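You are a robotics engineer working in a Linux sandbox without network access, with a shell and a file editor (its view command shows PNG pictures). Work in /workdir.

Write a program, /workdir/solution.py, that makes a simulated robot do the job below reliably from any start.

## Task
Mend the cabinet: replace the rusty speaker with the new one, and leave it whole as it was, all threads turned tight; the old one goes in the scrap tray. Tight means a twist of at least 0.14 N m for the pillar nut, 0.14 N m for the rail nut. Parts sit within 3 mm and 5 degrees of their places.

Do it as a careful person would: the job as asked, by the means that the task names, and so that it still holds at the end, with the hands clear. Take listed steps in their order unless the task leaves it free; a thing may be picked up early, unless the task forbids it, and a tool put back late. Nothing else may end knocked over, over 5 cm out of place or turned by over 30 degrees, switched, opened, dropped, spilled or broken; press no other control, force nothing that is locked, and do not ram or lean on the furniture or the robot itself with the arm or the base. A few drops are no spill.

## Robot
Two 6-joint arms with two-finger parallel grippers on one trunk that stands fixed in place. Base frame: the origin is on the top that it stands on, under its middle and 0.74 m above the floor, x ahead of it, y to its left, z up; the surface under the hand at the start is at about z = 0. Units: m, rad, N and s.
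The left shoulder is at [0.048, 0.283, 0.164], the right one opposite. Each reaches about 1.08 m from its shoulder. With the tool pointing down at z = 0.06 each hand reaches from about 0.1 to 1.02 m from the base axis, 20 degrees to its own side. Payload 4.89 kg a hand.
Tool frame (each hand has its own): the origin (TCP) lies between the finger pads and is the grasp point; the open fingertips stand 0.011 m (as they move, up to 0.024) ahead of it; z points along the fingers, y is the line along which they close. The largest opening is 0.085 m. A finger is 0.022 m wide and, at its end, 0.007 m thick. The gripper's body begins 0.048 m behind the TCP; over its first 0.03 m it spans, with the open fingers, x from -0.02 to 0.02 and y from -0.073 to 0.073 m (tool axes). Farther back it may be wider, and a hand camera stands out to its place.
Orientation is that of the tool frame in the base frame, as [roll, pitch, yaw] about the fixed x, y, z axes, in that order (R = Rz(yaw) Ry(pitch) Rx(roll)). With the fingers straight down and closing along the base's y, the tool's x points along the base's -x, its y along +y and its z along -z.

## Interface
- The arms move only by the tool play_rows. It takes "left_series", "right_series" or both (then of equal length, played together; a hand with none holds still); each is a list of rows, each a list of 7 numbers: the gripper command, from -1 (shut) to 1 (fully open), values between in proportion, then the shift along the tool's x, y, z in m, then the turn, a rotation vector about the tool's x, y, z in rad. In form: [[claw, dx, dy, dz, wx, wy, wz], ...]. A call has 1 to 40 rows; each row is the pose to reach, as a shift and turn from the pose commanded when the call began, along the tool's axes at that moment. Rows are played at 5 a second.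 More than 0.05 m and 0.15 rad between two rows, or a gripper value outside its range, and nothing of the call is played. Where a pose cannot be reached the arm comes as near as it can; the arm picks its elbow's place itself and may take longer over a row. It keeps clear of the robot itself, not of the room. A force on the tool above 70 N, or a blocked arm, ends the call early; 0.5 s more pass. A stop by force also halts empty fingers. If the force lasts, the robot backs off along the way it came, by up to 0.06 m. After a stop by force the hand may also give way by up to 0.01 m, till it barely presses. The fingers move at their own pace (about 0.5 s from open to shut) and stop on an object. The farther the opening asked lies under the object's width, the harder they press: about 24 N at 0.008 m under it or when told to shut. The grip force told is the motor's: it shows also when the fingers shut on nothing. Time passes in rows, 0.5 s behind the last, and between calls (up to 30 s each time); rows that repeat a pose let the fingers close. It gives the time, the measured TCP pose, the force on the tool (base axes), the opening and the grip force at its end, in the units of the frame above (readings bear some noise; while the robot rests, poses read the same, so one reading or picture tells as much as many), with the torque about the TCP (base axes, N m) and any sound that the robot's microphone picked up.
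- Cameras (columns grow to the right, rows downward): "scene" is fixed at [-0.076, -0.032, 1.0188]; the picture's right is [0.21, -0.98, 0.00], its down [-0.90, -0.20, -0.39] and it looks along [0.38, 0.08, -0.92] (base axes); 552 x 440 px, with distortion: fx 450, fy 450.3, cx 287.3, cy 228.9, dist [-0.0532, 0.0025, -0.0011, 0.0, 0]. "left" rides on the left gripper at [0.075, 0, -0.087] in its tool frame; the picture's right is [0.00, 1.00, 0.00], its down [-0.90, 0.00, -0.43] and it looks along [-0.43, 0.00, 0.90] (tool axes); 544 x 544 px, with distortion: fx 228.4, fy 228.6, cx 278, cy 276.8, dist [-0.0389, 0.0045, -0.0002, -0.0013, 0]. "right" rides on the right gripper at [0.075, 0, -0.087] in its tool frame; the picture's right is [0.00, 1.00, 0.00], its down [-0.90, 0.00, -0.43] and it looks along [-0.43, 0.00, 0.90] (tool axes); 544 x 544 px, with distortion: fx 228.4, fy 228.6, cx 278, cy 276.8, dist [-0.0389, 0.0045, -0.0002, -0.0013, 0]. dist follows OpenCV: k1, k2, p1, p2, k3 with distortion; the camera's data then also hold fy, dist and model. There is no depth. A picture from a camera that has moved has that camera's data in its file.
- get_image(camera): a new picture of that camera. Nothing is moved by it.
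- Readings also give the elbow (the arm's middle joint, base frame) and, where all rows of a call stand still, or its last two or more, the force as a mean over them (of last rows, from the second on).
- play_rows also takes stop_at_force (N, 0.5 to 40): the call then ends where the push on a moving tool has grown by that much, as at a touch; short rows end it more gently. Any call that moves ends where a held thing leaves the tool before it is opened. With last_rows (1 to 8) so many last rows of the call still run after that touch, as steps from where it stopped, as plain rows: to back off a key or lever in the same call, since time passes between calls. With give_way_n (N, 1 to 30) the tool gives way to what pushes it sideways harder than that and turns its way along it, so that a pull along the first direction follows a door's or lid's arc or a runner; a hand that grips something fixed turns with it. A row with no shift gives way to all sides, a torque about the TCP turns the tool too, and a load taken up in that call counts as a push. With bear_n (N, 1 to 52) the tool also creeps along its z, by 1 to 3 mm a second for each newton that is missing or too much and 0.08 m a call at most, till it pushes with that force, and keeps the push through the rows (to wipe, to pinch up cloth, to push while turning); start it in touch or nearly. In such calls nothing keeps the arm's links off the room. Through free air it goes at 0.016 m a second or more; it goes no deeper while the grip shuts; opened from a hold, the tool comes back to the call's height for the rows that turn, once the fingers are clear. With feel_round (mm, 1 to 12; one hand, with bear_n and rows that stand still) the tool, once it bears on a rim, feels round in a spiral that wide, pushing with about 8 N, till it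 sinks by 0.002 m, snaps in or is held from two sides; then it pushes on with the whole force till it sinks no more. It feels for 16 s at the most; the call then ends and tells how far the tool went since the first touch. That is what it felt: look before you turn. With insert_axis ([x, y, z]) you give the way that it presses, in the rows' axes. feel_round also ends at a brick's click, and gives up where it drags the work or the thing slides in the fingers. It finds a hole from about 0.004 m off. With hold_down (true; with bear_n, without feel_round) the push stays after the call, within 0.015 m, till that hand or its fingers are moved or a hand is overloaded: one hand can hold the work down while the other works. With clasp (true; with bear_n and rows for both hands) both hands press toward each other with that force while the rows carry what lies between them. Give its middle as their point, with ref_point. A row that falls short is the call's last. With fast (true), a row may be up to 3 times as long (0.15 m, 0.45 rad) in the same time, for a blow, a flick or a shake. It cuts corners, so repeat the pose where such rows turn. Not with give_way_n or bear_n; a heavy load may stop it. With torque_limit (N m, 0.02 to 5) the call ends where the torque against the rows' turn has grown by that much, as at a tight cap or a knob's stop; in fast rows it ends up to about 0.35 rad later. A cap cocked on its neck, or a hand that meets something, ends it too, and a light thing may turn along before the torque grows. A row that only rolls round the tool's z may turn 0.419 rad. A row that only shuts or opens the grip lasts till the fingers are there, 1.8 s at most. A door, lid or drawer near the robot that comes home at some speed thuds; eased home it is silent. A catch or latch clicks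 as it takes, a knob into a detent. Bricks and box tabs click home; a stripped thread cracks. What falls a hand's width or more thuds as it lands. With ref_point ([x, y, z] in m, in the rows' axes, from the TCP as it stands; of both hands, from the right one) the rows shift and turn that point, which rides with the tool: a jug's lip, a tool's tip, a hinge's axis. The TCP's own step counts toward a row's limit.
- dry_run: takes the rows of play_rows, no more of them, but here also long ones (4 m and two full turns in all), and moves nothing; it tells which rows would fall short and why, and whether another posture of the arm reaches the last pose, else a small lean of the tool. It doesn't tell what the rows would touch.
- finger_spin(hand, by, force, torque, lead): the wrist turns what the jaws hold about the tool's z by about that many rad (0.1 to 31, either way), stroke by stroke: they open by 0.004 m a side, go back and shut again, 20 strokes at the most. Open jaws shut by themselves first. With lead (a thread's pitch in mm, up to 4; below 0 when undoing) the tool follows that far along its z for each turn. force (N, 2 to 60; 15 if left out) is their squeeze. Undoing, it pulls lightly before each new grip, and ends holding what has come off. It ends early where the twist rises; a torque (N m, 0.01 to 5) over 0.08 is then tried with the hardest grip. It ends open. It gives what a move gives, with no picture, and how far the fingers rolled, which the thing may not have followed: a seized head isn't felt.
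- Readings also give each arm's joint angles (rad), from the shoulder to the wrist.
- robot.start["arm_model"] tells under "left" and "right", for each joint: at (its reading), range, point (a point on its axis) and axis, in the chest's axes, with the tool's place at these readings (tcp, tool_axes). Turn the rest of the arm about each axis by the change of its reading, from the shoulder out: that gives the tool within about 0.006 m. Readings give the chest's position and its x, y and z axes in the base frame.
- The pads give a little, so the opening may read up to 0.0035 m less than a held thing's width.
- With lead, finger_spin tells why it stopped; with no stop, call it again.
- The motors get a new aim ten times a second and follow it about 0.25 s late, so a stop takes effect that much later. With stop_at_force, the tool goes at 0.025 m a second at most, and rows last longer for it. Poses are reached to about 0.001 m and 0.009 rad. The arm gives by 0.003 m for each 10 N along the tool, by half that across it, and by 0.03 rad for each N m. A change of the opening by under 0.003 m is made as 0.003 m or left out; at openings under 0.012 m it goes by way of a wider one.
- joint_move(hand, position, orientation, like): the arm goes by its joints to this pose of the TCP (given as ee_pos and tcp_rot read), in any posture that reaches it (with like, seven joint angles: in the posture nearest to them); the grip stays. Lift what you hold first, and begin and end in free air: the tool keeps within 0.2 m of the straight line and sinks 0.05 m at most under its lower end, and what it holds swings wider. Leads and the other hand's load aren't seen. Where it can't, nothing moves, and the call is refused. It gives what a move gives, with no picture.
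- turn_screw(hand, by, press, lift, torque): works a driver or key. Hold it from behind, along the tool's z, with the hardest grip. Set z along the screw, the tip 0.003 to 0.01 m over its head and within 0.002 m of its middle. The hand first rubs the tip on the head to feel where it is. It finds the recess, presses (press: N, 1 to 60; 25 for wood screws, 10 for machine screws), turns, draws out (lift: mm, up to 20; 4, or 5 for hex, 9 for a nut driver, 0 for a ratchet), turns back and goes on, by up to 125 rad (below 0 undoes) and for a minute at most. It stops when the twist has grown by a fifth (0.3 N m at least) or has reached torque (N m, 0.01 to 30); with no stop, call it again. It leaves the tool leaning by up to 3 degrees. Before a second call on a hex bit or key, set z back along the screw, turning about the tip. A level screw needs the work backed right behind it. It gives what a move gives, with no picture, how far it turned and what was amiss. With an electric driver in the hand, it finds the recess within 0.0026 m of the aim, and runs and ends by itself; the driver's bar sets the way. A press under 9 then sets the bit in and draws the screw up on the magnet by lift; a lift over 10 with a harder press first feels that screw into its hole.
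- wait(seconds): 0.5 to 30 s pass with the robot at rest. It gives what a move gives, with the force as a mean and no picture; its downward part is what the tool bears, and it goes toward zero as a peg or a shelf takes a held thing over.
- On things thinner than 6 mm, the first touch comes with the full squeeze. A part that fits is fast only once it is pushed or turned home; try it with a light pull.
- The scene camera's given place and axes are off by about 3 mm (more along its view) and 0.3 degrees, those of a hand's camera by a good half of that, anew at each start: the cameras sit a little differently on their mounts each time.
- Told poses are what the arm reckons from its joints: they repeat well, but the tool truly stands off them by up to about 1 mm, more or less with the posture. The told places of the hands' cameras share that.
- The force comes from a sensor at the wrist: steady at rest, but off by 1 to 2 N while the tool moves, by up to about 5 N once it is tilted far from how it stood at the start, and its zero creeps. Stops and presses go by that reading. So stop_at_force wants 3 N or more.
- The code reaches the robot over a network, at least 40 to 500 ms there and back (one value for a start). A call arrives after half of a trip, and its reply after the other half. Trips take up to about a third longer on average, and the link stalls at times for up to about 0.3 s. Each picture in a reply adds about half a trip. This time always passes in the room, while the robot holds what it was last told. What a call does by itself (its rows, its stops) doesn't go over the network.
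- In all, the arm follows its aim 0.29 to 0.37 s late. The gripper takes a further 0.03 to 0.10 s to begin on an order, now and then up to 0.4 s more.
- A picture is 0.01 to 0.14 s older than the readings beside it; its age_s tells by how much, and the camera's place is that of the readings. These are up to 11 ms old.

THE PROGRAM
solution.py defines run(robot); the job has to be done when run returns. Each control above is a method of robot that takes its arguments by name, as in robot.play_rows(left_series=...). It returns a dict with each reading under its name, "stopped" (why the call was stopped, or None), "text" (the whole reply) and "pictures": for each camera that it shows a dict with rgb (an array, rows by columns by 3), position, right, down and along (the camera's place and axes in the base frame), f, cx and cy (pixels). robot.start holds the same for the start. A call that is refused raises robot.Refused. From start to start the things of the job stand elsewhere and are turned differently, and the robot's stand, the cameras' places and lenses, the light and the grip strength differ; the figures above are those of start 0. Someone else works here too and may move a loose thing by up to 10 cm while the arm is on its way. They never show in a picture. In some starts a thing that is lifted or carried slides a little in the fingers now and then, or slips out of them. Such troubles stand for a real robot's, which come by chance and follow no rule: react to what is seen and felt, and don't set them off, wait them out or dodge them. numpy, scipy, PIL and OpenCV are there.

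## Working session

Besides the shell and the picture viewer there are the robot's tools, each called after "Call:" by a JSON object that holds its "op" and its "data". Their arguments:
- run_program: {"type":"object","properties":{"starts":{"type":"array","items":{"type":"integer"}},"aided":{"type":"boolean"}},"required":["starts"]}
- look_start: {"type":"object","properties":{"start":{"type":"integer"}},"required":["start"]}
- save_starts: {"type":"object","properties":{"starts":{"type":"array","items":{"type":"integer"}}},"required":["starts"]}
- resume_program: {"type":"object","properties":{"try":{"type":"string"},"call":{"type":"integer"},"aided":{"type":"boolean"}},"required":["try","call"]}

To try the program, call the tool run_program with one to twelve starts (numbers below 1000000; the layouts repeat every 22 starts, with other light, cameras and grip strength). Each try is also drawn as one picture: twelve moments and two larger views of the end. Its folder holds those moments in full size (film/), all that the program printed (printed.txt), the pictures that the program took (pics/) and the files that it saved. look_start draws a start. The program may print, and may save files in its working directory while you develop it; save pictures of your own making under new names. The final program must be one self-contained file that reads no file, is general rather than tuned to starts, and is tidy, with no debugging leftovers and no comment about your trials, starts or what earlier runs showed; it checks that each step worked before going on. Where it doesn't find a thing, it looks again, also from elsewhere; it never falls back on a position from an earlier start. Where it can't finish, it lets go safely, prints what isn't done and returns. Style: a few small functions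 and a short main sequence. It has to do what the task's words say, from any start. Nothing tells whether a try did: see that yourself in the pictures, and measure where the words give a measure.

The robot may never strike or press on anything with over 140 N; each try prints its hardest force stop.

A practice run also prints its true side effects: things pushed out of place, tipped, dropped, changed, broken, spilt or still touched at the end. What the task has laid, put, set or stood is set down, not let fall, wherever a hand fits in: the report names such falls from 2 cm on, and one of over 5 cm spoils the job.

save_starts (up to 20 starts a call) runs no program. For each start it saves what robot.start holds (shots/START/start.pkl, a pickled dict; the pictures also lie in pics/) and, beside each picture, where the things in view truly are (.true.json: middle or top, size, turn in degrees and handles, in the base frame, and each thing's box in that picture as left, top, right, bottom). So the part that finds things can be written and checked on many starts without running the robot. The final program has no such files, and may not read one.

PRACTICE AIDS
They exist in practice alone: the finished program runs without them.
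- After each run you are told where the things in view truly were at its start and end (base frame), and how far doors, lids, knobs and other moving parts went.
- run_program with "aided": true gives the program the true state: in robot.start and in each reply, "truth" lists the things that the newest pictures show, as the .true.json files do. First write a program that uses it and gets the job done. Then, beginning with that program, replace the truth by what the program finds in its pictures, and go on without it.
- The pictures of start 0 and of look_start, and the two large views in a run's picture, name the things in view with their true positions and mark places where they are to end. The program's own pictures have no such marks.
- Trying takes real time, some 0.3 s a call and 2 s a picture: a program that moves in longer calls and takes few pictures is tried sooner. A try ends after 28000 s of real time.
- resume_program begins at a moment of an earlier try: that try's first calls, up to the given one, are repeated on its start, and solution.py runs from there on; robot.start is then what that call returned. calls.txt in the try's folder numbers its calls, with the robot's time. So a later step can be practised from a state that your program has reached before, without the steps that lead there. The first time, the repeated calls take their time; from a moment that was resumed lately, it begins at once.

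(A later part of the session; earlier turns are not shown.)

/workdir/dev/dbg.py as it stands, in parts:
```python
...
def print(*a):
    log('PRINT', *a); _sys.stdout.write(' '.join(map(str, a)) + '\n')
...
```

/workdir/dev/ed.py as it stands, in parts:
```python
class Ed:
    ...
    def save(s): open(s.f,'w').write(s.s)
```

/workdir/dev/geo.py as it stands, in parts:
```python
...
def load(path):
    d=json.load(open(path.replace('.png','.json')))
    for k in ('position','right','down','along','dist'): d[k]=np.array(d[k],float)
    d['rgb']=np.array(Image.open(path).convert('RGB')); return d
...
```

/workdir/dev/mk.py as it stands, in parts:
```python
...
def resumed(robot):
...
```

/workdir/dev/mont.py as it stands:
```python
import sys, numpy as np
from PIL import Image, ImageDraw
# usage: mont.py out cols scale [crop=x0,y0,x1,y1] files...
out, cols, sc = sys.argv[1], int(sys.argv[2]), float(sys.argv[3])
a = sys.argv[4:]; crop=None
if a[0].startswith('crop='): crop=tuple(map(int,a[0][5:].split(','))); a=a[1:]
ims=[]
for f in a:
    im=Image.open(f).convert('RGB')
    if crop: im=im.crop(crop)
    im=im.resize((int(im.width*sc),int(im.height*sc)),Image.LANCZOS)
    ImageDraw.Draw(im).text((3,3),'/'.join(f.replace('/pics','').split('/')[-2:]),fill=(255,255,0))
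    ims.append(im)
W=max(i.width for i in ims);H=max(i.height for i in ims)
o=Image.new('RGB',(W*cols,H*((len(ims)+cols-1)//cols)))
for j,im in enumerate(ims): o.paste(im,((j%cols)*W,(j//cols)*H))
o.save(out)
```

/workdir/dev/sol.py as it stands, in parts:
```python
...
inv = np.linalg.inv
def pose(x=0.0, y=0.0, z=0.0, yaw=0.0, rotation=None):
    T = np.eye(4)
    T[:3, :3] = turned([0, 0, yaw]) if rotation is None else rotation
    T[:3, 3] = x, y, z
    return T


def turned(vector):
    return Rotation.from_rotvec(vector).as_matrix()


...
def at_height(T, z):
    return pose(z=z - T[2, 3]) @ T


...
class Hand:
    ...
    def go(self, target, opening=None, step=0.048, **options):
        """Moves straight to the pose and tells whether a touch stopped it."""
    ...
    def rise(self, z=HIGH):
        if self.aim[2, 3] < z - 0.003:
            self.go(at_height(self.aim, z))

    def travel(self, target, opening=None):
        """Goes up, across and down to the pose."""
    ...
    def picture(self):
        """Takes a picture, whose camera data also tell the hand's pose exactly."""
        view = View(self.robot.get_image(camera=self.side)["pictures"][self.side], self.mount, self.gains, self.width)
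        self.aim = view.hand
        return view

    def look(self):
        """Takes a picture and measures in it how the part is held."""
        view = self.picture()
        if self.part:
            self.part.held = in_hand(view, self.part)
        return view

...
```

Call:
{"op": "run_program", "data": {"starts": [30,40,46,72,49,78,79,80], "aided": true}}

```text
start 30: the program ran to its end; ended at 1319 s after 636 calls; force stops 0; side effects: none; picture: runs/020_start30/film.png
truly, at the start (base frame, m): practice cabinet middle [0.192, -0.064, 0.054], turned -87.0 degrees; new speaker middle [0.06, 0.161, 0.026], turned -79.0 degrees; back rail middle [0.18, -0.065, 0.09], turned -87.0 degrees; pillar nut middle [0.136, -0.025, 0.05], turned -87.0 degrees; pillar nut middle [0.22, -0.021, 0.05], turned -87.0 degrees; pillar nut middle [0.14, -0.108, 0.05], turned -87.0 degrees; pillar nut middle [0.224, -0.105, 0.05], turned -87.0 degrees; rail nut middle [0.174, 0.064, 0.104], turned -87.0 degrees; rail nut middle [0.186, -0.193, 0.104], turned -87.0 degrees; rusty speaker middle [0.18, -0.065, 0.042], turned -87.0 degrees; scrap tray top [0.243, 0.25, 0.004], turned -90.0 degrees; leaflet middle [0.461, -0.054, 0.133], turned -89.0 degrees
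truly, at the end (base frame, m): practice cabinet middle [0.191, -0.066, 0.054], turned -88.0 degrees; new speaker middle [0.179, -0.067, 0.042], turned -88.0 degrees; back rail middle [0.179, -0.067, 0.09], turned -88.0 degrees; pillar nut middle [0.135, -0.026, 0.05], turned -86.0 degrees; pillar nut middle [0.219, -0.023, 0.05], turned -89.0 degrees; pillar nut middle [0.138, -0.11, 0.05], turned -85.0 degrees; pillar nut middle [0.221, -0.107, 0.05], turned -47.0 degrees; rail nut middle [0.174, 0.062, 0.104], turned -89.0 degrees; rail nut middle [0.182, -0.196, 0.104], turned -53.0 degrees; rusty speaker middle [0.243, 0.249, 0.03], turned -90.0 degrees; scrap tray top [0.243, 0.25, 0.004], turned -90.0 degrees; scrap tray middle [0.243, 0.25, 0.014], turned -90.0 degrees; leaflet middle [0.461, -0.054, 0.133], turned -89.0 degrees
the fingers missed the new speaker
The speaker is replaced and all nuts are tight.

start 40: the program ran to its end; ended at 1195 s after 521 calls; force stops 0; side effects: none; picture: runs/020_start40/film.png
truly, at the start (base frame, m): practice cabinet middle [0.204, -0.012, 0.054], turned -92.0 degrees; new speaker middle [0.072, 0.261, 0.026], turned -92.0 degrees; back rail middle [0.191, -0.012, 0.09], turned -92.0 degrees; pillar nut middle [0.151, 0.032, 0.05], turned -92.0 degrees; pillar nut middle [0.235, 0.029, 0.05], turned -92.0 degrees; pillar nut middle [0.148, -0.052, 0.05], turned -92.0 degrees; pillar nut middle [0.231, -0.055, 0.05], turned -92.0 degrees; rail nut middle [0.196, 0.117, 0.104], turned -92.0 degrees; rail nut middle [0.186, -0.14, 0.104], turned -92.0 degrees; rusty speaker middle [0.191, -0.012, 0.042], turned -92.0 degrees; scrap tray top [0.243, 0.25, 0.004], turned -90.0 degrees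; leaflet middle [0.539, -0.083, 0.133], turned -87.0 degrees
truly, at the end (base frame, m): practice cabinet middle [0.202, -0.013, 0.054], turned -92.0 degrees; new speaker middle [0.189, -0.014, 0.042], turned -92.0 degrees; back rail middle [0.189, -0.012, 0.09], turned -92.0 degrees; pillar nut middle [0.149, 0.031, 0.05], turned -74.0 degrees; pillar nut middle [0.233, 0.028, 0.05], turned -74.0 degrees; pillar nut middle [0.23, -0.056, 0.05], turned -67.0 degrees; rail nut middle [0.336, -0.486, 0.009], turned -55.0 degrees; rail nut middle [0.249, -0.514, 0.009], turned -37.0 degrees; rusty speaker middle [0.243, 0.249, 0.03], turned -90.0 degrees
the fingers missed the rail nut
Stopped: the hand did not get where it was sent. Not done: install rail nut, install rail nut

start 46: the program ran to its end; ended at 1404 s after 602 calls; force stops 0; side effects: none; picture: runs/020_start46/film.png
truly, at the start (base frame, m): practice cabinet middle [0.198, -0.034, 0.054], turned -88.0 degrees; new speaker middle [0.05, 0.221, 0.026], turned -101.0 degrees; back rail middle [0.185, -0.034, 0.09], turned -88.0 degrees; pillar nut middle [0.142, 0.006, 0.05], turned -88.0 degrees; pillar nut middle [0.226, 0.009, 0.05], turned -88.0 degrees; pillar nut middle [0.145, -0.078, 0.05], turned -88.0 degrees; pillar nut middle [0.229, -0.075, 0.05], turned -88.0 degrees; rail nut middle [0.18, 0.095, 0.104], turned -88.0 degrees; rail nut middle [0.191, -0.163, 0.104], turned -88.0 degrees; rusty speaker middle [0.185, -0.034, 0.042], turned -88.0 degrees; scrap tray top [0.243, 0.25, 0.004], turned -90.0 degrees; leaflet middle [0.519, 0.016, 0.133], turned -76.0 degrees; scrap tray middle [0.243, 0.25, 0.014], turned -90.0 degrees
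truly, at the end (base frame, m): practice cabinet middle [0.197, -0.036, 0.054], turned -88.0 degrees; new speaker middle [0.184, -0.038, 0.042], turned -87.0 degrees; back rail middle [0.184, -0.037, 0.09], turned -88.0 degrees; pillar nut middle [0.14, 0.003, 0.05], turned -90.0 degrees; pillar nut middle [0.224, 0.007, 0.05], turned -81.0 degrees; pillar nut middle [0.144, -0.081, 0.05], turned -95.0 degrees; pillar nut middle [0.228, -0.077, 0.05], turned -64.0 degrees; rail nut middle [0.179, 0.092, 0.104], turned -71.0 degrees; rail nut middle [0.189, -0.166, 0.104], turned -54.0 degrees; rusty speaker middle [0.243, 0.249, 0.03], turned -90.0 degrees; scrap tray top [0.243, 0.25, 0.004], turned -90.0 degrees; scrap tray middle [0.243, 0.25, 0.014], turned -90.0 degrees; leaflet middle [0.519, 0.016, 0.133], turned -76.0 degrees
The speaker is replaced and all nuts are tight.

start 72: the program ran to its end; ended at 1354 s after 625 calls; force stops 0; side effects: none; picture: runs/020_start72/film.png
truly, at the start (base frame, m): practice cabinet middle [0.226, -0.001, 0.054], turned -88.0 degrees; back rail middle [0.214, -0.001, 0.09], turned -88.0 degrees; pillar nut middle [0.17, 0.039, 0.05], turned -88.0 degrees; pillar nut middle [0.254, 0.042, 0.05], turned -88.0 degrees; pillar nut middle [0.174, -0.045, 0.05], turned -88.0 degrees; pillar nut middle [0.258, -0.042, 0.05], turned -88.0 degrees; rail nut middle [0.208, 0.127, 0.104], turned -88.0 degrees; rail nut middle [0.219, -0.13, 0.104], turned -88.0 degrees; rusty speaker middle [0.214, -0.001, 0.042], turned -88.0 degrees; leaflet middle [0.496, -0.061, 0.133], turned -82.0 degrees
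truly, at the end (base frame, m): practice cabinet middle [0.226, -0.004, 0.054], turned -88.0 degrees; new speaker middle [0.213, -0.004, 0.042], turned -88.0 degrees; back rail middle [0.213, -0.004, 0.09], turned -89.0 degrees; pillar nut middle [0.17, 0.037, 0.05], turned -92.0 degrees; pillar nut middle [0.254, 0.039, 0.05], turned -104.0 degrees; pillar nut middle [0.173, -0.047, 0.05], turned -66.0 degrees; pillar nut middle [0.257, -0.045, 0.05], turned -69.0 degrees; rail nut middle [0.21, 0.125, 0.104], turned -75.0 degrees; rail nut middle [0.217, -0.133, 0.104], turned -63.0 degrees; rusty speaker middle [0.243, 0.249, 0.03], turned -90.0 degrees; scrap tray middle [0.243, 0.25, 0.014], turned -90.0 degrees; leaflet middle [0.496, -0.061, 0.133], turned -82.0 degrees
the fingers missed the rail nut
The speaker is replaced and all nuts are tight.

start 49: the program ran to its end; ended at 1434 s after 665 calls; force stops 0; side effects: none; picture: runs/020_start49/film.png
truly, at the start (base frame, m): practice cabinet middle [0.209, -0.035, 0.054], turned -93.0 degrees; new speaker middle [0.058, 0.183, 0.026], turned -101.0 degrees; back rail middle [0.196, -0.034, 0.09], turned -93.0 degrees; pillar nut middle [0.156, 0.01, 0.05], turned -93.0 degrees; pillar nut middle [0.24, 0.006, 0.05], turned -93.0 degrees; pillar nut middle [0.152, -0.074, 0.05], turned -93.0 degrees; pillar nut middle [0.236, -0.078, 0.05], turned -93.0 degrees; rail nut middle [0.203, 0.095, 0.104], turned -93.0 degrees; rail nut middle [0.19, -0.163, 0.104], turned -93.0 degrees; rusty speaker middle [0.196, -0.034, 0.042], turned -93.0 degrees; scrap tray top [0.243, 0.25, 0.004], turned -90.0 degrees; leaflet middle [0.497, -0.09, 0.133], turned -101.0 degrees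; scrap tray middle [0.243, 0.25, 0.014], turned -90.0 degrees
truly, at the end (base frame, m): practice cabinet middle [0.207, -0.037, 0.054], turned -93.0 degrees; new speaker middle [0.195, -0.036, 0.042], turned -93.0 degrees; back rail middle [0.195, -0.036, 0.09], turned -93.0 degrees; pillar nut middle [0.155, 0.008, 0.05], turned -94.0 degrees; pillar nut middle [0.239, 0.004, 0.05], turned -77.0 degrees; pillar nut middle [0.15, -0.076, 0.05], turned -75.0 degrees; pillar nut middle [0.234, -0.08, 0.05], turned -48.0 degrees; rail nut middle [0.201, 0.093, 0.104], turned -105.0 degrees; rail nut middle [0.188, -0.165, 0.104], turned -83.0 degrees; rusty speaker middle [0.242, 0.25, 0.03], turned -90.0 degrees; scrap tray middle [0.243, 0.25, 0.014], turned -90.0 degrees; leaflet middle [0.497, -0.09, 0.133], turned -101.0 degrees
the rusty speaker slipped out of the fingers
the rusty speaker slipped out of the fingers
the rusty speaker slipped out of the fingers
the fingers missed the rail nut
The speaker is replaced and all nuts are tight.

start 78: the program ran to its end; ended at 1327 s after 603 calls; force stops 0; side effects: none; picture: runs/020_start78/film.png
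truly, at the start (base frame, m): practice cabinet middle [0.223, -0.008, 0.054], turned -87.0 degrees; new speaker middle [0.047, 0.23, 0.026], turned -86.0 degrees; back rail middle [0.21, -0.009, 0.09], turned -87.0 degrees; pillar nut middle [0.166, 0.031, 0.05], turned -87.0 degrees; pillar nut middle [0.25, 0.035, 0.05], turned -87.0 degrees; pillar nut middle [0.17, -0.053, 0.05], turned -87.0 degrees; pillar nut middle [0.254, -0.048, 0.05], turned -87.0 degrees; rail nut middle [0.203, 0.12, 0.104], turned -87.0 degrees; rail nut middle [0.217, -0.138, 0.104], turned -87.0 degrees; rusty speaker middle [0.21, -0.009, 0.042], turned -87.0 degrees; scrap tray top [0.243, 0.25, 0.004], turned -90.0 degrees; leaflet middle [0.53, 0.04, 0.133], turned -100.0 degrees
truly, at the end (base frame, m): practice cabinet middle [0.221, -0.008, 0.054], turned -87.0 degrees; new speaker middle [0.209, -0.008, 0.042], turned -86.0 degrees; back rail middle [0.209, -0.009, 0.09], turned -87.0 degrees; pillar nut middle [0.164, 0.031, 0.05], turned -65.0 degrees; pillar nut middle [0.248, 0.036, 0.05], turned -69.0 degrees; pillar nut middle [0.169, -0.053, 0.05], turned -68.0 degrees; pillar nut middle [0.253, -0.048, 0.05], turned -61.0 degrees; rail nut middle [0.201, 0.12, 0.104], turned -95.0 degrees; rail nut middle [0.216, -0.137, 0.104], turned -52.0 degrees; rusty speaker middle [0.244, 0.248, 0.03], turned -90.0 degrees; scrap tray top [0.243, 0.25, 0.004], turned -90.0 degrees; scrap tray middle [0.243, 0.25, 0.014], turned -90.0 degrees; leaflet middle [0.53, 0.04, 0.133], turned -100.0 degrees
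The speaker is replaced and all nuts are tight.

start 79: the program ran to its end; ended at 1165 s after 461 calls; force stops 0; side effects: none; picture: runs/020_start79/film.png
truly, at the start (base frame, m): practice cabinet middle [0.197, -0.017, 0.054], turned -81.0 degrees; new speaker middle [0.064, 0.208, 0.026], turned -91.0 degrees; back rail middle [0.185, -0.019, 0.09], turned -81.0 degrees; pillar nut middle [0.137, 0.016, 0.05], turned -81.0 degrees; pillar nut middle [0.22, 0.029, 0.05], turned -81.0 degrees; pillar nut middle [0.15, -0.067, 0.05], turned -81.0 degrees; pillar nut middle [0.233, -0.054, 0.05], turned -81.0 degrees; rail nut middle [0.164, 0.108, 0.104], turned -81.0 degrees; rail nut middle [0.205, -0.146, 0.104], turned -81.0 degrees; rusty speaker middle [0.185, -0.019, 0.042], turned -81.0 degrees; scrap tray top [0.243, 0.25, 0.004], turned -90.0 degrees; leaflet middle [0.526, -0.059, 0.133], turned -80.0 degrees; scrap tray middle [0.243, 0.25, 0.014], turned -90.0 degrees
truly, at the end (base frame, m): practice cabinet middle [0.195, -0.017, 0.054], turned -81.0 degrees; new speaker middle [0.183, -0.02, 0.042], turned -81.0 degrees; back rail middle [0.481, -0.475, 0.006], turned -46.0 degrees; pillar nut middle [0.134, 0.016, 0.05], turned -71.0 degrees; pillar nut middle [0.315, -0.306, 0.009], turned -16.0 degrees; pillar nut middle [0.148, -0.067, 0.05], turned -38.0 degrees; pillar nut middle [0.231, -0.054, 0.05], turned -37.0 degrees; rail nut middle [0.335, -0.485, 0.009], turned -39.0 degrees; rail nut middle [0.342, -0.529, 0.009], turned -21.0 degrees; rusty speaker middle [0.242, 0.249, 0.03], turned -90.0 degrees; scrap tray top [0.243, 0.25, 0.004], turned -90.0 degrees; leaflet middle [0.526, -0.059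, 0.133], turned -80.0 degrees
the pillar nut slipped out of the fingers
Stopped: the pillar nut isn't found. Not done: install pillar nut, install rail, install rail nut, install rail nut

start 80: the program ran to its end; ended at 1519 s after 608 calls; force stops 0; side effects: none; picture: runs/020_start80/film.png
truly, at the start (base frame, m): practice cabinet middle [0.187, -0.048, 0.054], turned -91.0 degrees; new speaker middle [0.059, 0.238, 0.026], turned -44.0 degrees; back rail middle [0.174, -0.047, 0.09], turned -91.0 degrees; pillar nut middle [0.133, -0.005, 0.05], turned -91.0 degrees; pillar nut middle [0.217, -0.006, 0.05], turned -91.0 degrees; pillar nut middle [0.132, -0.089, 0.05], turned -91.0 degrees; pillar nut middle [0.216, -0.09, 0.05], turned -91.0 degrees; rail nut middle [0.176, 0.082, 0.104], turned -91.0 degrees; rail nut middle [0.173, -0.176, 0.104], turned -91.0 degrees; rusty speaker middle [0.174, -0.047, 0.042], turned -91.0 degrees; scrap tray top [0.243, 0.25, 0.004], turned -90.0 degrees; leaflet middle [0.549, -0.137, 0.133], turned -94.0 degrees; scrap tray middle [0.243, 0.25, 0.014], turned -90.0 degrees
truly, at the end (base frame, m): practice cabinet middle [0.184, -0.049, 0.054], turned -91.0 degrees; new speaker middle [0.171, -0.049, 0.042], turned -91.0 degrees; back rail middle [0.171, -0.049, 0.09], turned -91.0 degrees; pillar nut middle [0.13, -0.006, 0.05], turned -97.0 degrees; pillar nut middle [0.214, -0.008, 0.05], turned -90.0 degrees; pillar nut middle [0.128, -0.09, 0.05], turned -77.0 degrees; pillar nut middle [0.212, -0.091, 0.05], turned -78.0 degrees; rail nut middle [0.174, 0.08, 0.104], turned -79.0 degrees; rail nut middle [0.168, -0.178, 0.104], turned -57.0 degrees; rusty speaker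 middle [0.242, 0.248, 0.03], turned -90.0 degrees; scrap tray top [0.243, 0.25, 0.004], turned -90.0 degrees; scrap tray middle [0.243, 0.25, 0.014], turned -90.0 degrees
The speaker is replaced and all nuts are tight.
```

```bash
cd /workdir; tail -32 runs/020_start40/log.txt | cut -c1-170; echo; grep -B14 -A8 "slipped out" runs/020_start79/log.txt | cut -c1-190; grep -B1 "slipped out" runs/020_start49/log.txt | cut -c1-190; python3 dev/ana.py runs/020* | grep -v PRINT | cut -c1-200
```

```text
504 travel.go.play t1174 [342.0,-529.6,238.8] q-1.80 F [0.3,-0.3,-0.3] T [-0.01,0.03,0.0] w69.8 g0   
505 search.look.picture LOOK 
    = bore [343.33, -529.38, 17.0]
    = refine (343.3 -529.4 0.0 | 0.00 0.00 -103.13)
    = find (343.3 -529.4 0.0 | 0.00 0.00 -103.13)
506 travel.go.play t1177 [344.1,-528.7,200.5] q-1.80 F [0.7,-0.1,0.6] T [-0.02,0.07,0.01] w32.0 g0   
507 travel.go.play t1178 [344.2,-528.9,109.9] q-1.80 F [0.8,-0.1,0.2] T [-0.04,0.11,0.02] w32.0 g0   
508 pick_up.look.picture LOOK 
    = bore [343.14, -528.75, 17.0]
    = refine (343.1 -528.7 0.0 | 0.00 0.00 -103.13)
    = find (343.1 -528.7 0.0 | 0.00 0.00 -103.13)
509 pick_up.go.play t1180 [343.2,-529.3,47.2] q-1.81 F [0.7,-0.2,-0.1] T [0.0,0.07,-0.01] w32.0 g0   
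510 pick_up.go.play t1181 [343.2,-529.2,27.1] q-1.81 F [0.4,0.1,0.5] T [-0.05,0.05,0.02] w32.0 g0 {'stop_at_force': 8}  
511 hold.grip.play t1183 [343.2,-529.2,27.0] q-1.81 F [0.5,0.1,0.4] T [-0.02,0.03,0.02] w0.0 g34   
PRINT the fingers missed the rail nut
512 let_go.grip.play t1184 [343.2,-529.2,26.9] q-1.81 F [0.5,0.1,0.4] T [-0.09,0.07,0.02] w32.0 g0   
513 rise.go.play t1186 [343.0,-528.3,200.0] q-1.81 F [0.5,-0.2,-0.3] T [-0.01,0.07,0.0] w32.0 g0   
514 travel.go.play t1187 [343.4,-529.2,239.7] q-1.81 F [1.0,0.0,-0.6] T [-0.03,0.12,0.0] w32.0 g0   
515 search.look.picture LOOK rail nut [249,-514,9] y-37 t0
    = bore [247.9, -514.47, 17.0]
    = refine (247.9 -514.5 0.0 | 0.00 0.00 -103.48)
    = find (247.9 -514.5 0.0 | 0.00 0.00 -103.48)
516 travel.go.play t1189 [248.0,-513.7,200.0] q-1.81 F [0.8,-0.3,-0.1] T [0.01,0.11,0.02] w32.0 g0   
517 travel.go.play t1190 [247.7,-514.1,110.6] q-1.81 F [0.6,-0.1,-0.1] T [-0.01,0.09,0.01] w32.0 g0   
518 pick_up.look.picture LOOK 
    = bore [248.11, -514.53, 17.0]
    = refine (248.1 -514.5 0.0 | 0.00 0.00 -103.48)
    = find (248.1 -514.5 0.0 | 0.00 0.00 -103.48)
519 pick_up.go.play t1192 [248.5,-514.2,64.0] q-1.81 F [0.5,-0.3,0.1] T [0.0,0.06,0.02] w32.0 g0   
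520 pick_up.go.play t1193 [248.5,-514.2,63.9] q-1.81 F [0.8,-0.2,-0.1] T [-0.01,0.11,0.01] w32.0 g0 {'stop_at_force': 8}  
PRINT Stopped: the hand did not get where it was sent. Not done: install rail nut, install rail nut
521 rise.go.play t1195 [248.7,-513.9,299.7] q-1.81 F [0.8,0.1,-0.2] T [-0.05,0.11,-0.01] w32.0 g0   

    = find (307.2 -304.3 0.0 | 0.00 0.00 -103.13)
422 travel.go.play t1105 [307.7,-303.9,200.3] q-1.80 F [1.0,0.6,0.5] T [-0.09,0.14,-0.01] w31.9 g0   
423 travel.go.play t1106 [307.3,-304.4,110.4] q-1.80 F [0.9,-0.6,0.3] T [0.08,0.13,-0.03] w31.9 g0   
424 pick_up.look.picture LOOK 
    = bore [306.28, -304.05, 62.0]
    = refine (306.3 -304.1 0.0 | 0.00 0.00 -103.13)
    = find (306.3 -304.1 0.0 | 0.00 0.00 -103.13)
425 pick_up.go.play t1108 [306.3,-304.1,86.1] q-1.80 F [0.7,0.5,0.6] T [-0.09,0.11,0.0] w31.9 g0   
426 pick_up.go.play t1110 [307.2,-304.0,65.7] q-1.80 F [0.6,-0.7,0.0] T [0.08,0.1,0.01] w31.9 g0 {'stop_at_force': 8}  
427 hold.grip.play t1112 [307.2,-304.0,65.9] q-1.80 F [0.5,-0.5,0.3] T [0.04,0.12,-0.02] w22.0 g37   
428 move.pick_up.picture LOOK pillar n [307,-305,31] y-14 t1
    = bore [306.75, -304.35, 62.0]
    = refine (306.7 -304.3 0.0 | 0.00 0.00 -103.13)
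429 lift.go.play t1115 [307.2,-304.1,90.5] q-1.80 F [0.9,0.1,-0.5] T [-0.02,0.14,0.0] w0.0 g28 {'stop_at_force': 6} STOP5: the held thing left the tool; the command 
PRINT the pillar nut slipped out of the fingers
430 let_go.grip.play t1116 [307.2,-304.1,90.4] q-1.80 F [0.8,0.1,-0.4] T [0.0,0.12,0.0] w31.9 g0   
431 rise.go.play t1118 [307.1,-304.2,200.0] q-1.80 F [0.8,0.3,-1.0] T [-0.05,0.11,-0.01] w31.9 g0   
432 travel.go.play t1119 [306.9,-304.3,240.2] q-1.80 F [0.7,0.2,-1.0] T [-0.04,0.11,0.01] w31.9 g0   
433 search.look.picture LOOK pillar n [315,-306,9] y-16 t84
    = bore None
    = refine None
    = bore None
    = refine None
218 rise.go.play t595 [196.0,-34.0,200.1] q-1.62 F [-0.2,0.5,-0.7] T [-0.04,-0.02,-0.01] w16.4 g4  STOP3: the held thing left the tool; the command 
PRINT the rusty speaker slipped out of the fingers
--
232 rise.go.play t623 [195.2,-34.3,199.6] q-1.61 F [0.1,0.0,-0.5] T [0.04,0.03,0.01] w6.0 g4  STOP3: the held thing left the tool; the command 
PRINT the rusty speaker slipped out of the fingers
--
245 lift.go.play t650 [197.4,-33.3,98.0] q-1.62 F [-0.2,0.3,-0.9] T [-0.02,-0.02,-0.01] w0.0 g18 {'stop_at_force': 15} STOP6: the held thing left the tool; the command 
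PRINT the rusty speaker slipped out of the fingers
== runs/020_start30 grip 34 twist [0.29, 0.3, 0.36, 0.28, 0.32, 0.26] feel 0 looks 29
    slide 496 line_up.look.p [-19.6, -0.4, -24.7, -0.17, -0.21, 0.11] -> [-19.4, -0.3, -27.7, -0.25, -2.19, 0.0]  back rai [180,-67,119] y-88 t2
    slide 507 find_cabinet.l [-19.1, -0.2, -29.3, -0.13, -2.99, -0.05] -> [-19.9, -0.1, -27.4, -0.3, 1.12, -0.16]  back rai [177,-46,180] y-88 t1
== runs/020_start40 grip 43 twist [0.27, 0.29, 0.32, 0.29] feel 1 looks 18
    slide 324 find_cabinet.l None -> [-0.0, -0.0, -61.6, -0.08, 0.07, 0.14]  pillar n [190,-12,169] y-47 t0
== runs/020_start46 grip 30 twist [0.3, 0.26, 0.28, 0.29, 0.32, 0.28] feel 0 looks 21
    slide 171 set_down.look. None -> [0.0, 0.0, -63.2, 0.0, 0.0, 0.0]  pillar n [316,-348,167] y-58 t1
== runs/020_start49 grip 38 twist [0.3, 0.28, 0.29, 0.27, 0.26, 0.28] feel 0 looks 25
    slide 422 find_cabinet.l None -> [0.1, -0.1, -69.8, 0.07, 0.02, 0.4]  pillar n [193,-36,160] y-48 t1
== runs/020_start72 grip 24 twist [0.26, 0.3, 0.26, 0.24, 0.3, 0.26] feel 2 looks 23
    slide 223 scrap.look.pic None -> [0.3, -0.2, -61.7, 0.01, 0.31, 1.32]  rusty sp [244,249,71] y-89 t1
    slide 499 line_up.look.p [-20.5, 0.2, -22.5, -0.71, 0.87, -0.12] -> [-20.7, -0.2, -24.1, -0.52, -0.28, 0.15]  back rai [213,-3,121] y-88 t1
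    slide 594 put_over_studs [-0.1, -0.2, -26.6, 0.04, 0.16, -0.13] -> [-0.1, -0.2, -24.3, 0.04, 0.16, -0.13]  practice [226,-4,54] y-88 t0; new spea [213,-4,42
== runs/020_start78 grip 28 twist [0.29, 0.32, 0.26, 0.36, 0.29, 0.28] feel 2 looks 22
== runs/020_start79 grip 36 twist [0.27, 0.29, 0.36] feel 2 looks 12
== runs/020_start80 grip 44 twist [0.26, 0.3, 0.31, 0.34, 0.26, 0.29] feel 1 looks 21
```

```bash
cd /workdir; python3 - <<'E'
import pickle,glob,numpy as np
f=sorted(glob.glob('shots/*/start.pkl'))[0]
s=pickle.load(open(f,'rb'))
import pprint; pprint.pprint(s['arm_model']['right'],width=200)
E
```

```text
{'at': [-0.00803, 0.08098, 0.0, 1.67272, 1.75196, 1.57149, -0.00855],
 'axis': [[0.0, 0.0, 1.0], [0.0081, 1.0, 0.0], [0.0, 0.0, 0.0], [0.0081, 1.0, 0.0], [-0.0081, -1.0, 0.0], [-1.0, 0.0081, 0.0016], [-0.0016, -0.0007, -1.0]],
 'point': [[0.06, -0.42, 0.0], [0.0611, -0.282, 0.0], [0.0611, -0.282, 0.0], [0.0944, -0.4133, 0.4236], [0.4799, -0.4164, 0.3524], [0.4809, -0.2894, 0.3524], [0.5807, -0.2903, 0.2522]],
 'range': [[-2.96706, 2.96706], [-1.65806, 1.95477], [0.0, 0.0], [0.03491, 2.86234], [-1.15192, 4.76475], [-2.96706, 2.96706], [-3.05433, 3.05433]],
 'slides': [False, False, False, False, False, False, False],
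 'tcp': [0.5805, -0.2904, 0.1102],
 'tool_axes': [[-1.0, -0.0006, 0.0016], [-0.0006, 1.0, -0.0007], [-0.0016, -0.0007, -1.0]]}
```

```bash
cd /workdir; cat runs/015_start66/printed.txt | cut -c1-400; ls runs/015_start66/pics | grep right.png | tail -4; P=runs/015_start66/pics; python3 - <<'E'
from PIL import Image
import glob
fs=sorted(glob.glob('/workdir/runs/015_start66/pics/*_right.png'))[-3:]
f2=sorted(glob.glob('/workdir/runs/017_start71/pics/*_right.png'))
ims=[Image.open(f).convert('RGB').crop((120,40,440,360)).resize((640,640),Image.BICUBIC) for f in fs]
W=Image.new('RGB',(1920,640))
for i,im in enumerate(ims): W.paste(im,(640*i,0))
W.save('/tmp/m.png')
E
```

```text
above magnet [('pillar nut', [328.0, -439.0, 31.0], -36.0, 0), ('pillar nut', [334.0, -485.0, 31.0], -36.0, 0), ('pillar nut', [185.0, -43.0, 99.0], -34.0, 0), ('pillar nut', [223.0, -89.0, 50.0], -73.0, 0), ('rail nut', [307.0, -304.0, 9.0], -39.0, 0), ('rail nut', [299.0, -258.0, 9.0], -21.0, 0)]
near stud [('pillar nut', [157.0, 29.0, 25.0], -77.0, 84), ('pillar nut', [334.0, -485.0, 31.0], -36.0, 0), ('pillar nut', [198.0, -55.0, 75.0], -34.0, 80), ('pillar nut', [223.0, -89.0, 50.0], -73.0, 0), ('rail nut', [307.0, -304.0, 9.0], -39.0, 0), ('rail nut', [299.0, -258.0, 9.0], -21.0, 0)]
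in the corner [('pillar nut', [157.0, 29.0, 25.0], -77.0, 84), ('pillar nut', [183.0, -155.0, 25.0], 73.0, 84), ('pillar nut', [198.0, -55.0, 75.0], -34.0, 80), ('pillar nut', [223.0, -89.0, 50.0], -73.0, 0), ('rail nut', [307.0, -304.0, 9.0], -39.0, 0), ('rail nut', [299.0, -258.0, 9.0], -21.0, 0)]
rail nut inside [('pillar nut', [160.0, 28.0, 25.0], -172.0, 84), ('pillar nut', [183.0, -155.0, 25.0], 73.0, 84), ('pillar nut', [198.0, -55.0, 75.0], -34.0, 80), ('pillar nut', [223.0, -89.0, 50.0], -73.0, 0), ('rail nut', [307.0, -304.0, 9.0], -39.0, 0), ('rail nut', [156.0, 61.0, 27.0], 53.0, 90)]
rail nut on mat [('pillar nut', [160.0, 28.0, 25.0], -172.0, 84), ('pillar nut', [183.0, -155.0, 25.0], 73.0, 84), ('pillar nut', [198.0, -55.0, 75.0], -34.0, 80), ('pillar nut', [223.0, -89.0, 50.0], -73.0, 0), ('rail nut', [498.0, -275.0, 9.0], -173.0, 180), ('rail nut', [156.0, 61.0, 27.0], 53.0, 90)]
441_right.png
448_right.png
450_right.png
453_right.png
```

View /tmp/m.png

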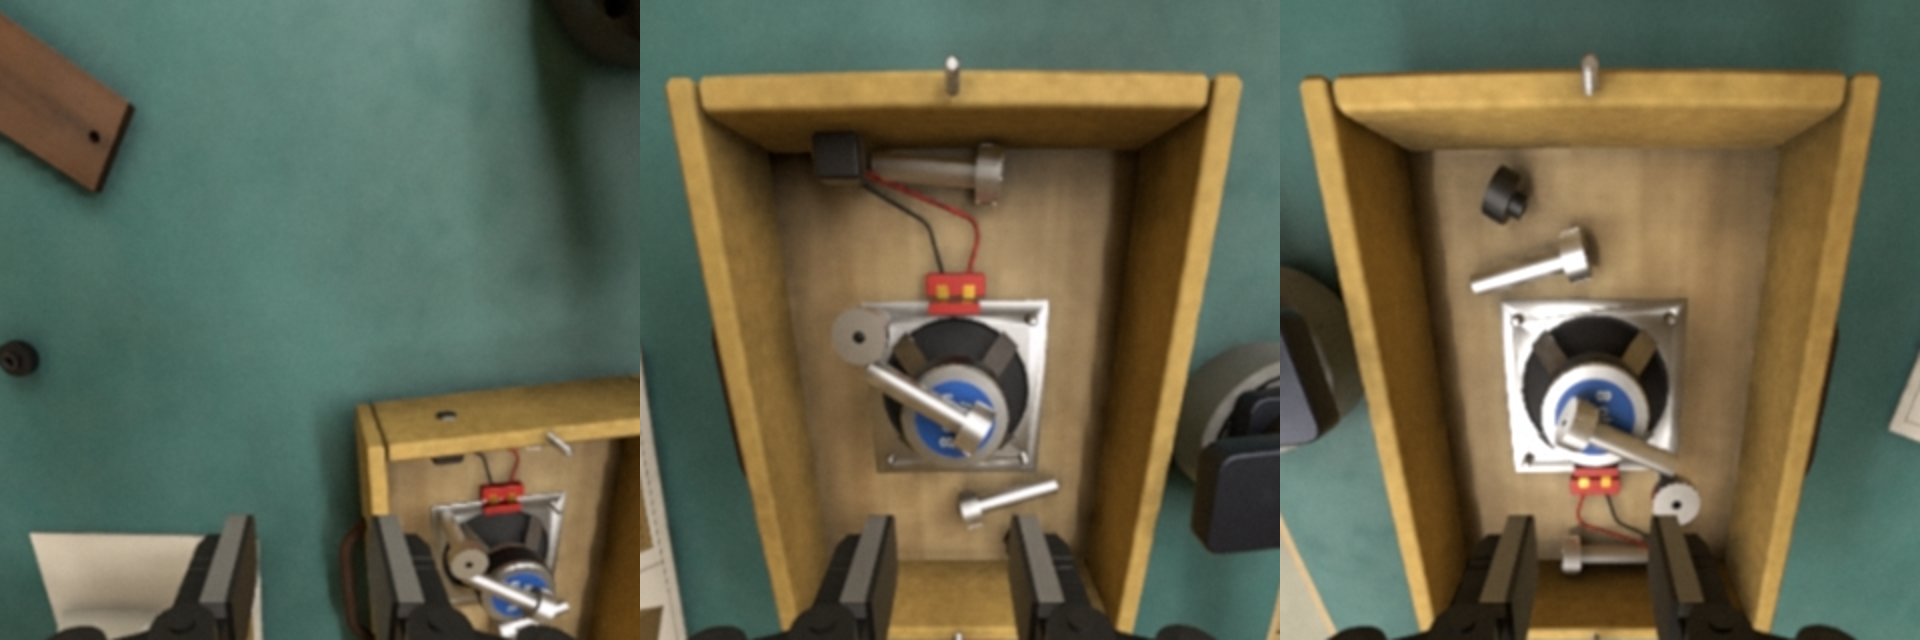

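```bash
cd /workdir; cat > dev/exp.py <<'E'

def _run(robot):
    job = resumed(robot); hand = job.hand
    hand.rise(0.2); hand.picture()
    def dry(tag, *Ts):
        steps = [inv(hand.aim) @ T for T in Ts]
        rows = [[0.032, *T[:3, 3], *Rotation.from_matrix(T[:3, :3]).as_rotvec()] for T in steps]
        series = [[min(w / 0.0425 - 1, 1.0), x, -y, -z, a, -b, -c] for w, x, y, z, a, b, c in np.array(rows, float).tolist()]
        print(tag, robot.r.dry_run(right_series=series)['text'][:330].replace('\n', ' '))
    for r in (0.25, 0.23, 0.21, 0.19):
        for yaw in (-1.8, -3.1):
            T = pose(0.06 + r * np.cos(-0.46), -0.42 + r * np.sin(-0.46), 0.027, yaw)
            dry(f'r {r} yaw {yaw}', at_height(T, 0.2), T)
    for r in (0.21, 0.19, 0.17):
        T = pose(0.06 + r * np.cos(-0.46), -0.42 + r * np.sin(-0.46), 0.027, -3.1) @ pose(rotation=turned([0, -0.3, 0]))
        dry(f'tilted r {r}', at_height(T, 0.2), T)
    for z, phi in ((0.058, 1.47), (0.018, 1.2)):
        T = pose(0.34, -0.575, z, -np.pi) @ pose(rotation=turned([0, -phi, 0]))
        dry(f'level {phi}', pose(0.34, -0.575, 0.2, -np.pi), at_height(T, 0.2), T)
    hand.travel(pose(0.45, -0.5, 0.3, -1.0)); hand.look()
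    hand.go(pose(0.45, -0.5, 0.3, -1.6) @ pose(rotation=turned([0, -1.0, 0]))); hand.look()
E
python3 dev/mk.py runs/020_start40 dev/exp.py
```

```text
(no output)
```

Call:
{"op": "resume_program", "data": {"try": "020_start40", "call": 517, "aided": true}}

```text
start 40: the program ran to its end; ended at 1200 s after 19 calls; force stops 0; side effects: none; picture: runs/021_start40/film.png
truly, at the start (base frame, m): practice cabinet middle [0.204, -0.012, 0.054], turned -92.0 degrees; new speaker middle [0.072, 0.261, 0.026], turned -92.0 degrees; back rail middle [0.191, -0.012, 0.09], turned -92.0 degrees; pillar nut middle [0.151, 0.032, 0.05], turned -92.0 degrees; pillar nut middle [0.235, 0.029, 0.05], turned -92.0 degrees; pillar nut middle [0.148, -0.052, 0.05], turned -92.0 degrees; pillar nut middle [0.231, -0.055, 0.05], turned -92.0 degrees; rail nut middle [0.196, 0.117, 0.104], turned -92.0 degrees; rail nut middle [0.186, -0.14, 0.104], turned -92.0 degrees; rusty speaker middle [0.191, -0.012, 0.042], turned -92.0 degrees; scrap tray top [0.243, 0.25, 0.004], turned -90.0 degrees; leaflet middle [0.539, -0.083, 0.133], turned -87.0 degrees
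truly, at the end (base frame, m): practice cabinet middle [0.202, -0.013, 0.054], turned -92.0 degrees; new speaker middle [0.189, -0.014, 0.042], turned -92.0 degrees; back rail middle [0.189, -0.012, 0.09], turned -92.0 degrees; pillar nut middle [0.149, 0.031, 0.05], turned -74.0 degrees; pillar nut middle [0.233, 0.028, 0.05], turned -74.0 degrees; pillar nut middle [0.146, -0.053, 0.05], turned -96.0 degrees; pillar nut middle [0.23, -0.056, 0.05], turned -67.0 degrees; rail nut middle [0.336, -0.486, 0.009], turned -55.0 degrees; rail nut middle [0.249, -0.514, 0.009], turned -37.0 degrees; rusty speaker middle [0.243, 0.249, 0.03], turned -90.0 degrees
r 0.25 yaw -1.8 every row is in reach
r 0.25 yaw -3.1 every row is in reach
r 0.23 yaw -1.8 right hand would fall short: row 2 (row 2: the arm would meet the robot's body; short by 0.022 m and 0.0 rad; no clear posture reaches the last pose from here; it does with the tool turned by [-0.227, -0.14, 0.0] rad about the base axes)
r 0.23 yaw -3.1 right hand would fall short: row 2 (row 2: the arm would meet the robot's body; short by 0.022 m and 0.0 rad; no clear posture reaches the last pose from here; it does with the tool turned by [-0.262, -0.017, 0.0] rad about the base axes)
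r 0.21 yaw -1.8 right hand would fall short: row 2 (row 2: the arm would meet the robot's body; short by 0.038 m and 0.0 rad; no clear posture reaches the last pose from here; it does with the tool turned by [-0.262, 0.052, 0.0] rad about the base axes)
r 0.21 yaw -3.1 right hand would fall short: row 2 (row 2: the arm would meet the robot's body; short by 0.038 m and 0.0 rad; no clear posture reaches the last pose from here; it does with the tool turned by [-0.262, -0.017, 0.0] rad about the base axes)
r 0.19 yaw -1.8 right hand would fall short: row 1, 2 (row 1: the arm would meet the robot's body; short by 0.009 m and 0.0 rad; another posture of the arm reaches the last pose)
r 0.19 yaw -3.1 right hand would fall short: row 1, 2 (row 1: the arm would meet the robot's body; short by 0.008 m and 0.524 rad; another posture of the arm reaches the last pose)
tilted r 0.21 every row is in reach
tilted r 0.19 every row is in reach
tilted r 0.17 right hand would fall short: row 2 (row 2: the arm would meet the robot's body; short by 0.007 m and 0.0 rad; no clear posture reaches the last pose from here; it does with the tool turned by [-0.192, 0.175, 0.052] rad about the base axes)
level 1.47 every row is in reach
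level 1.2 every row is in reach
```

```bash
cd /workdir; python3 dev/mont.py /tmp/m.png 3 1 $(ls runs/021_start40/pics/*_right.png | tail -2) start0/pics/000_scene.png
```

```text
(no output)
```

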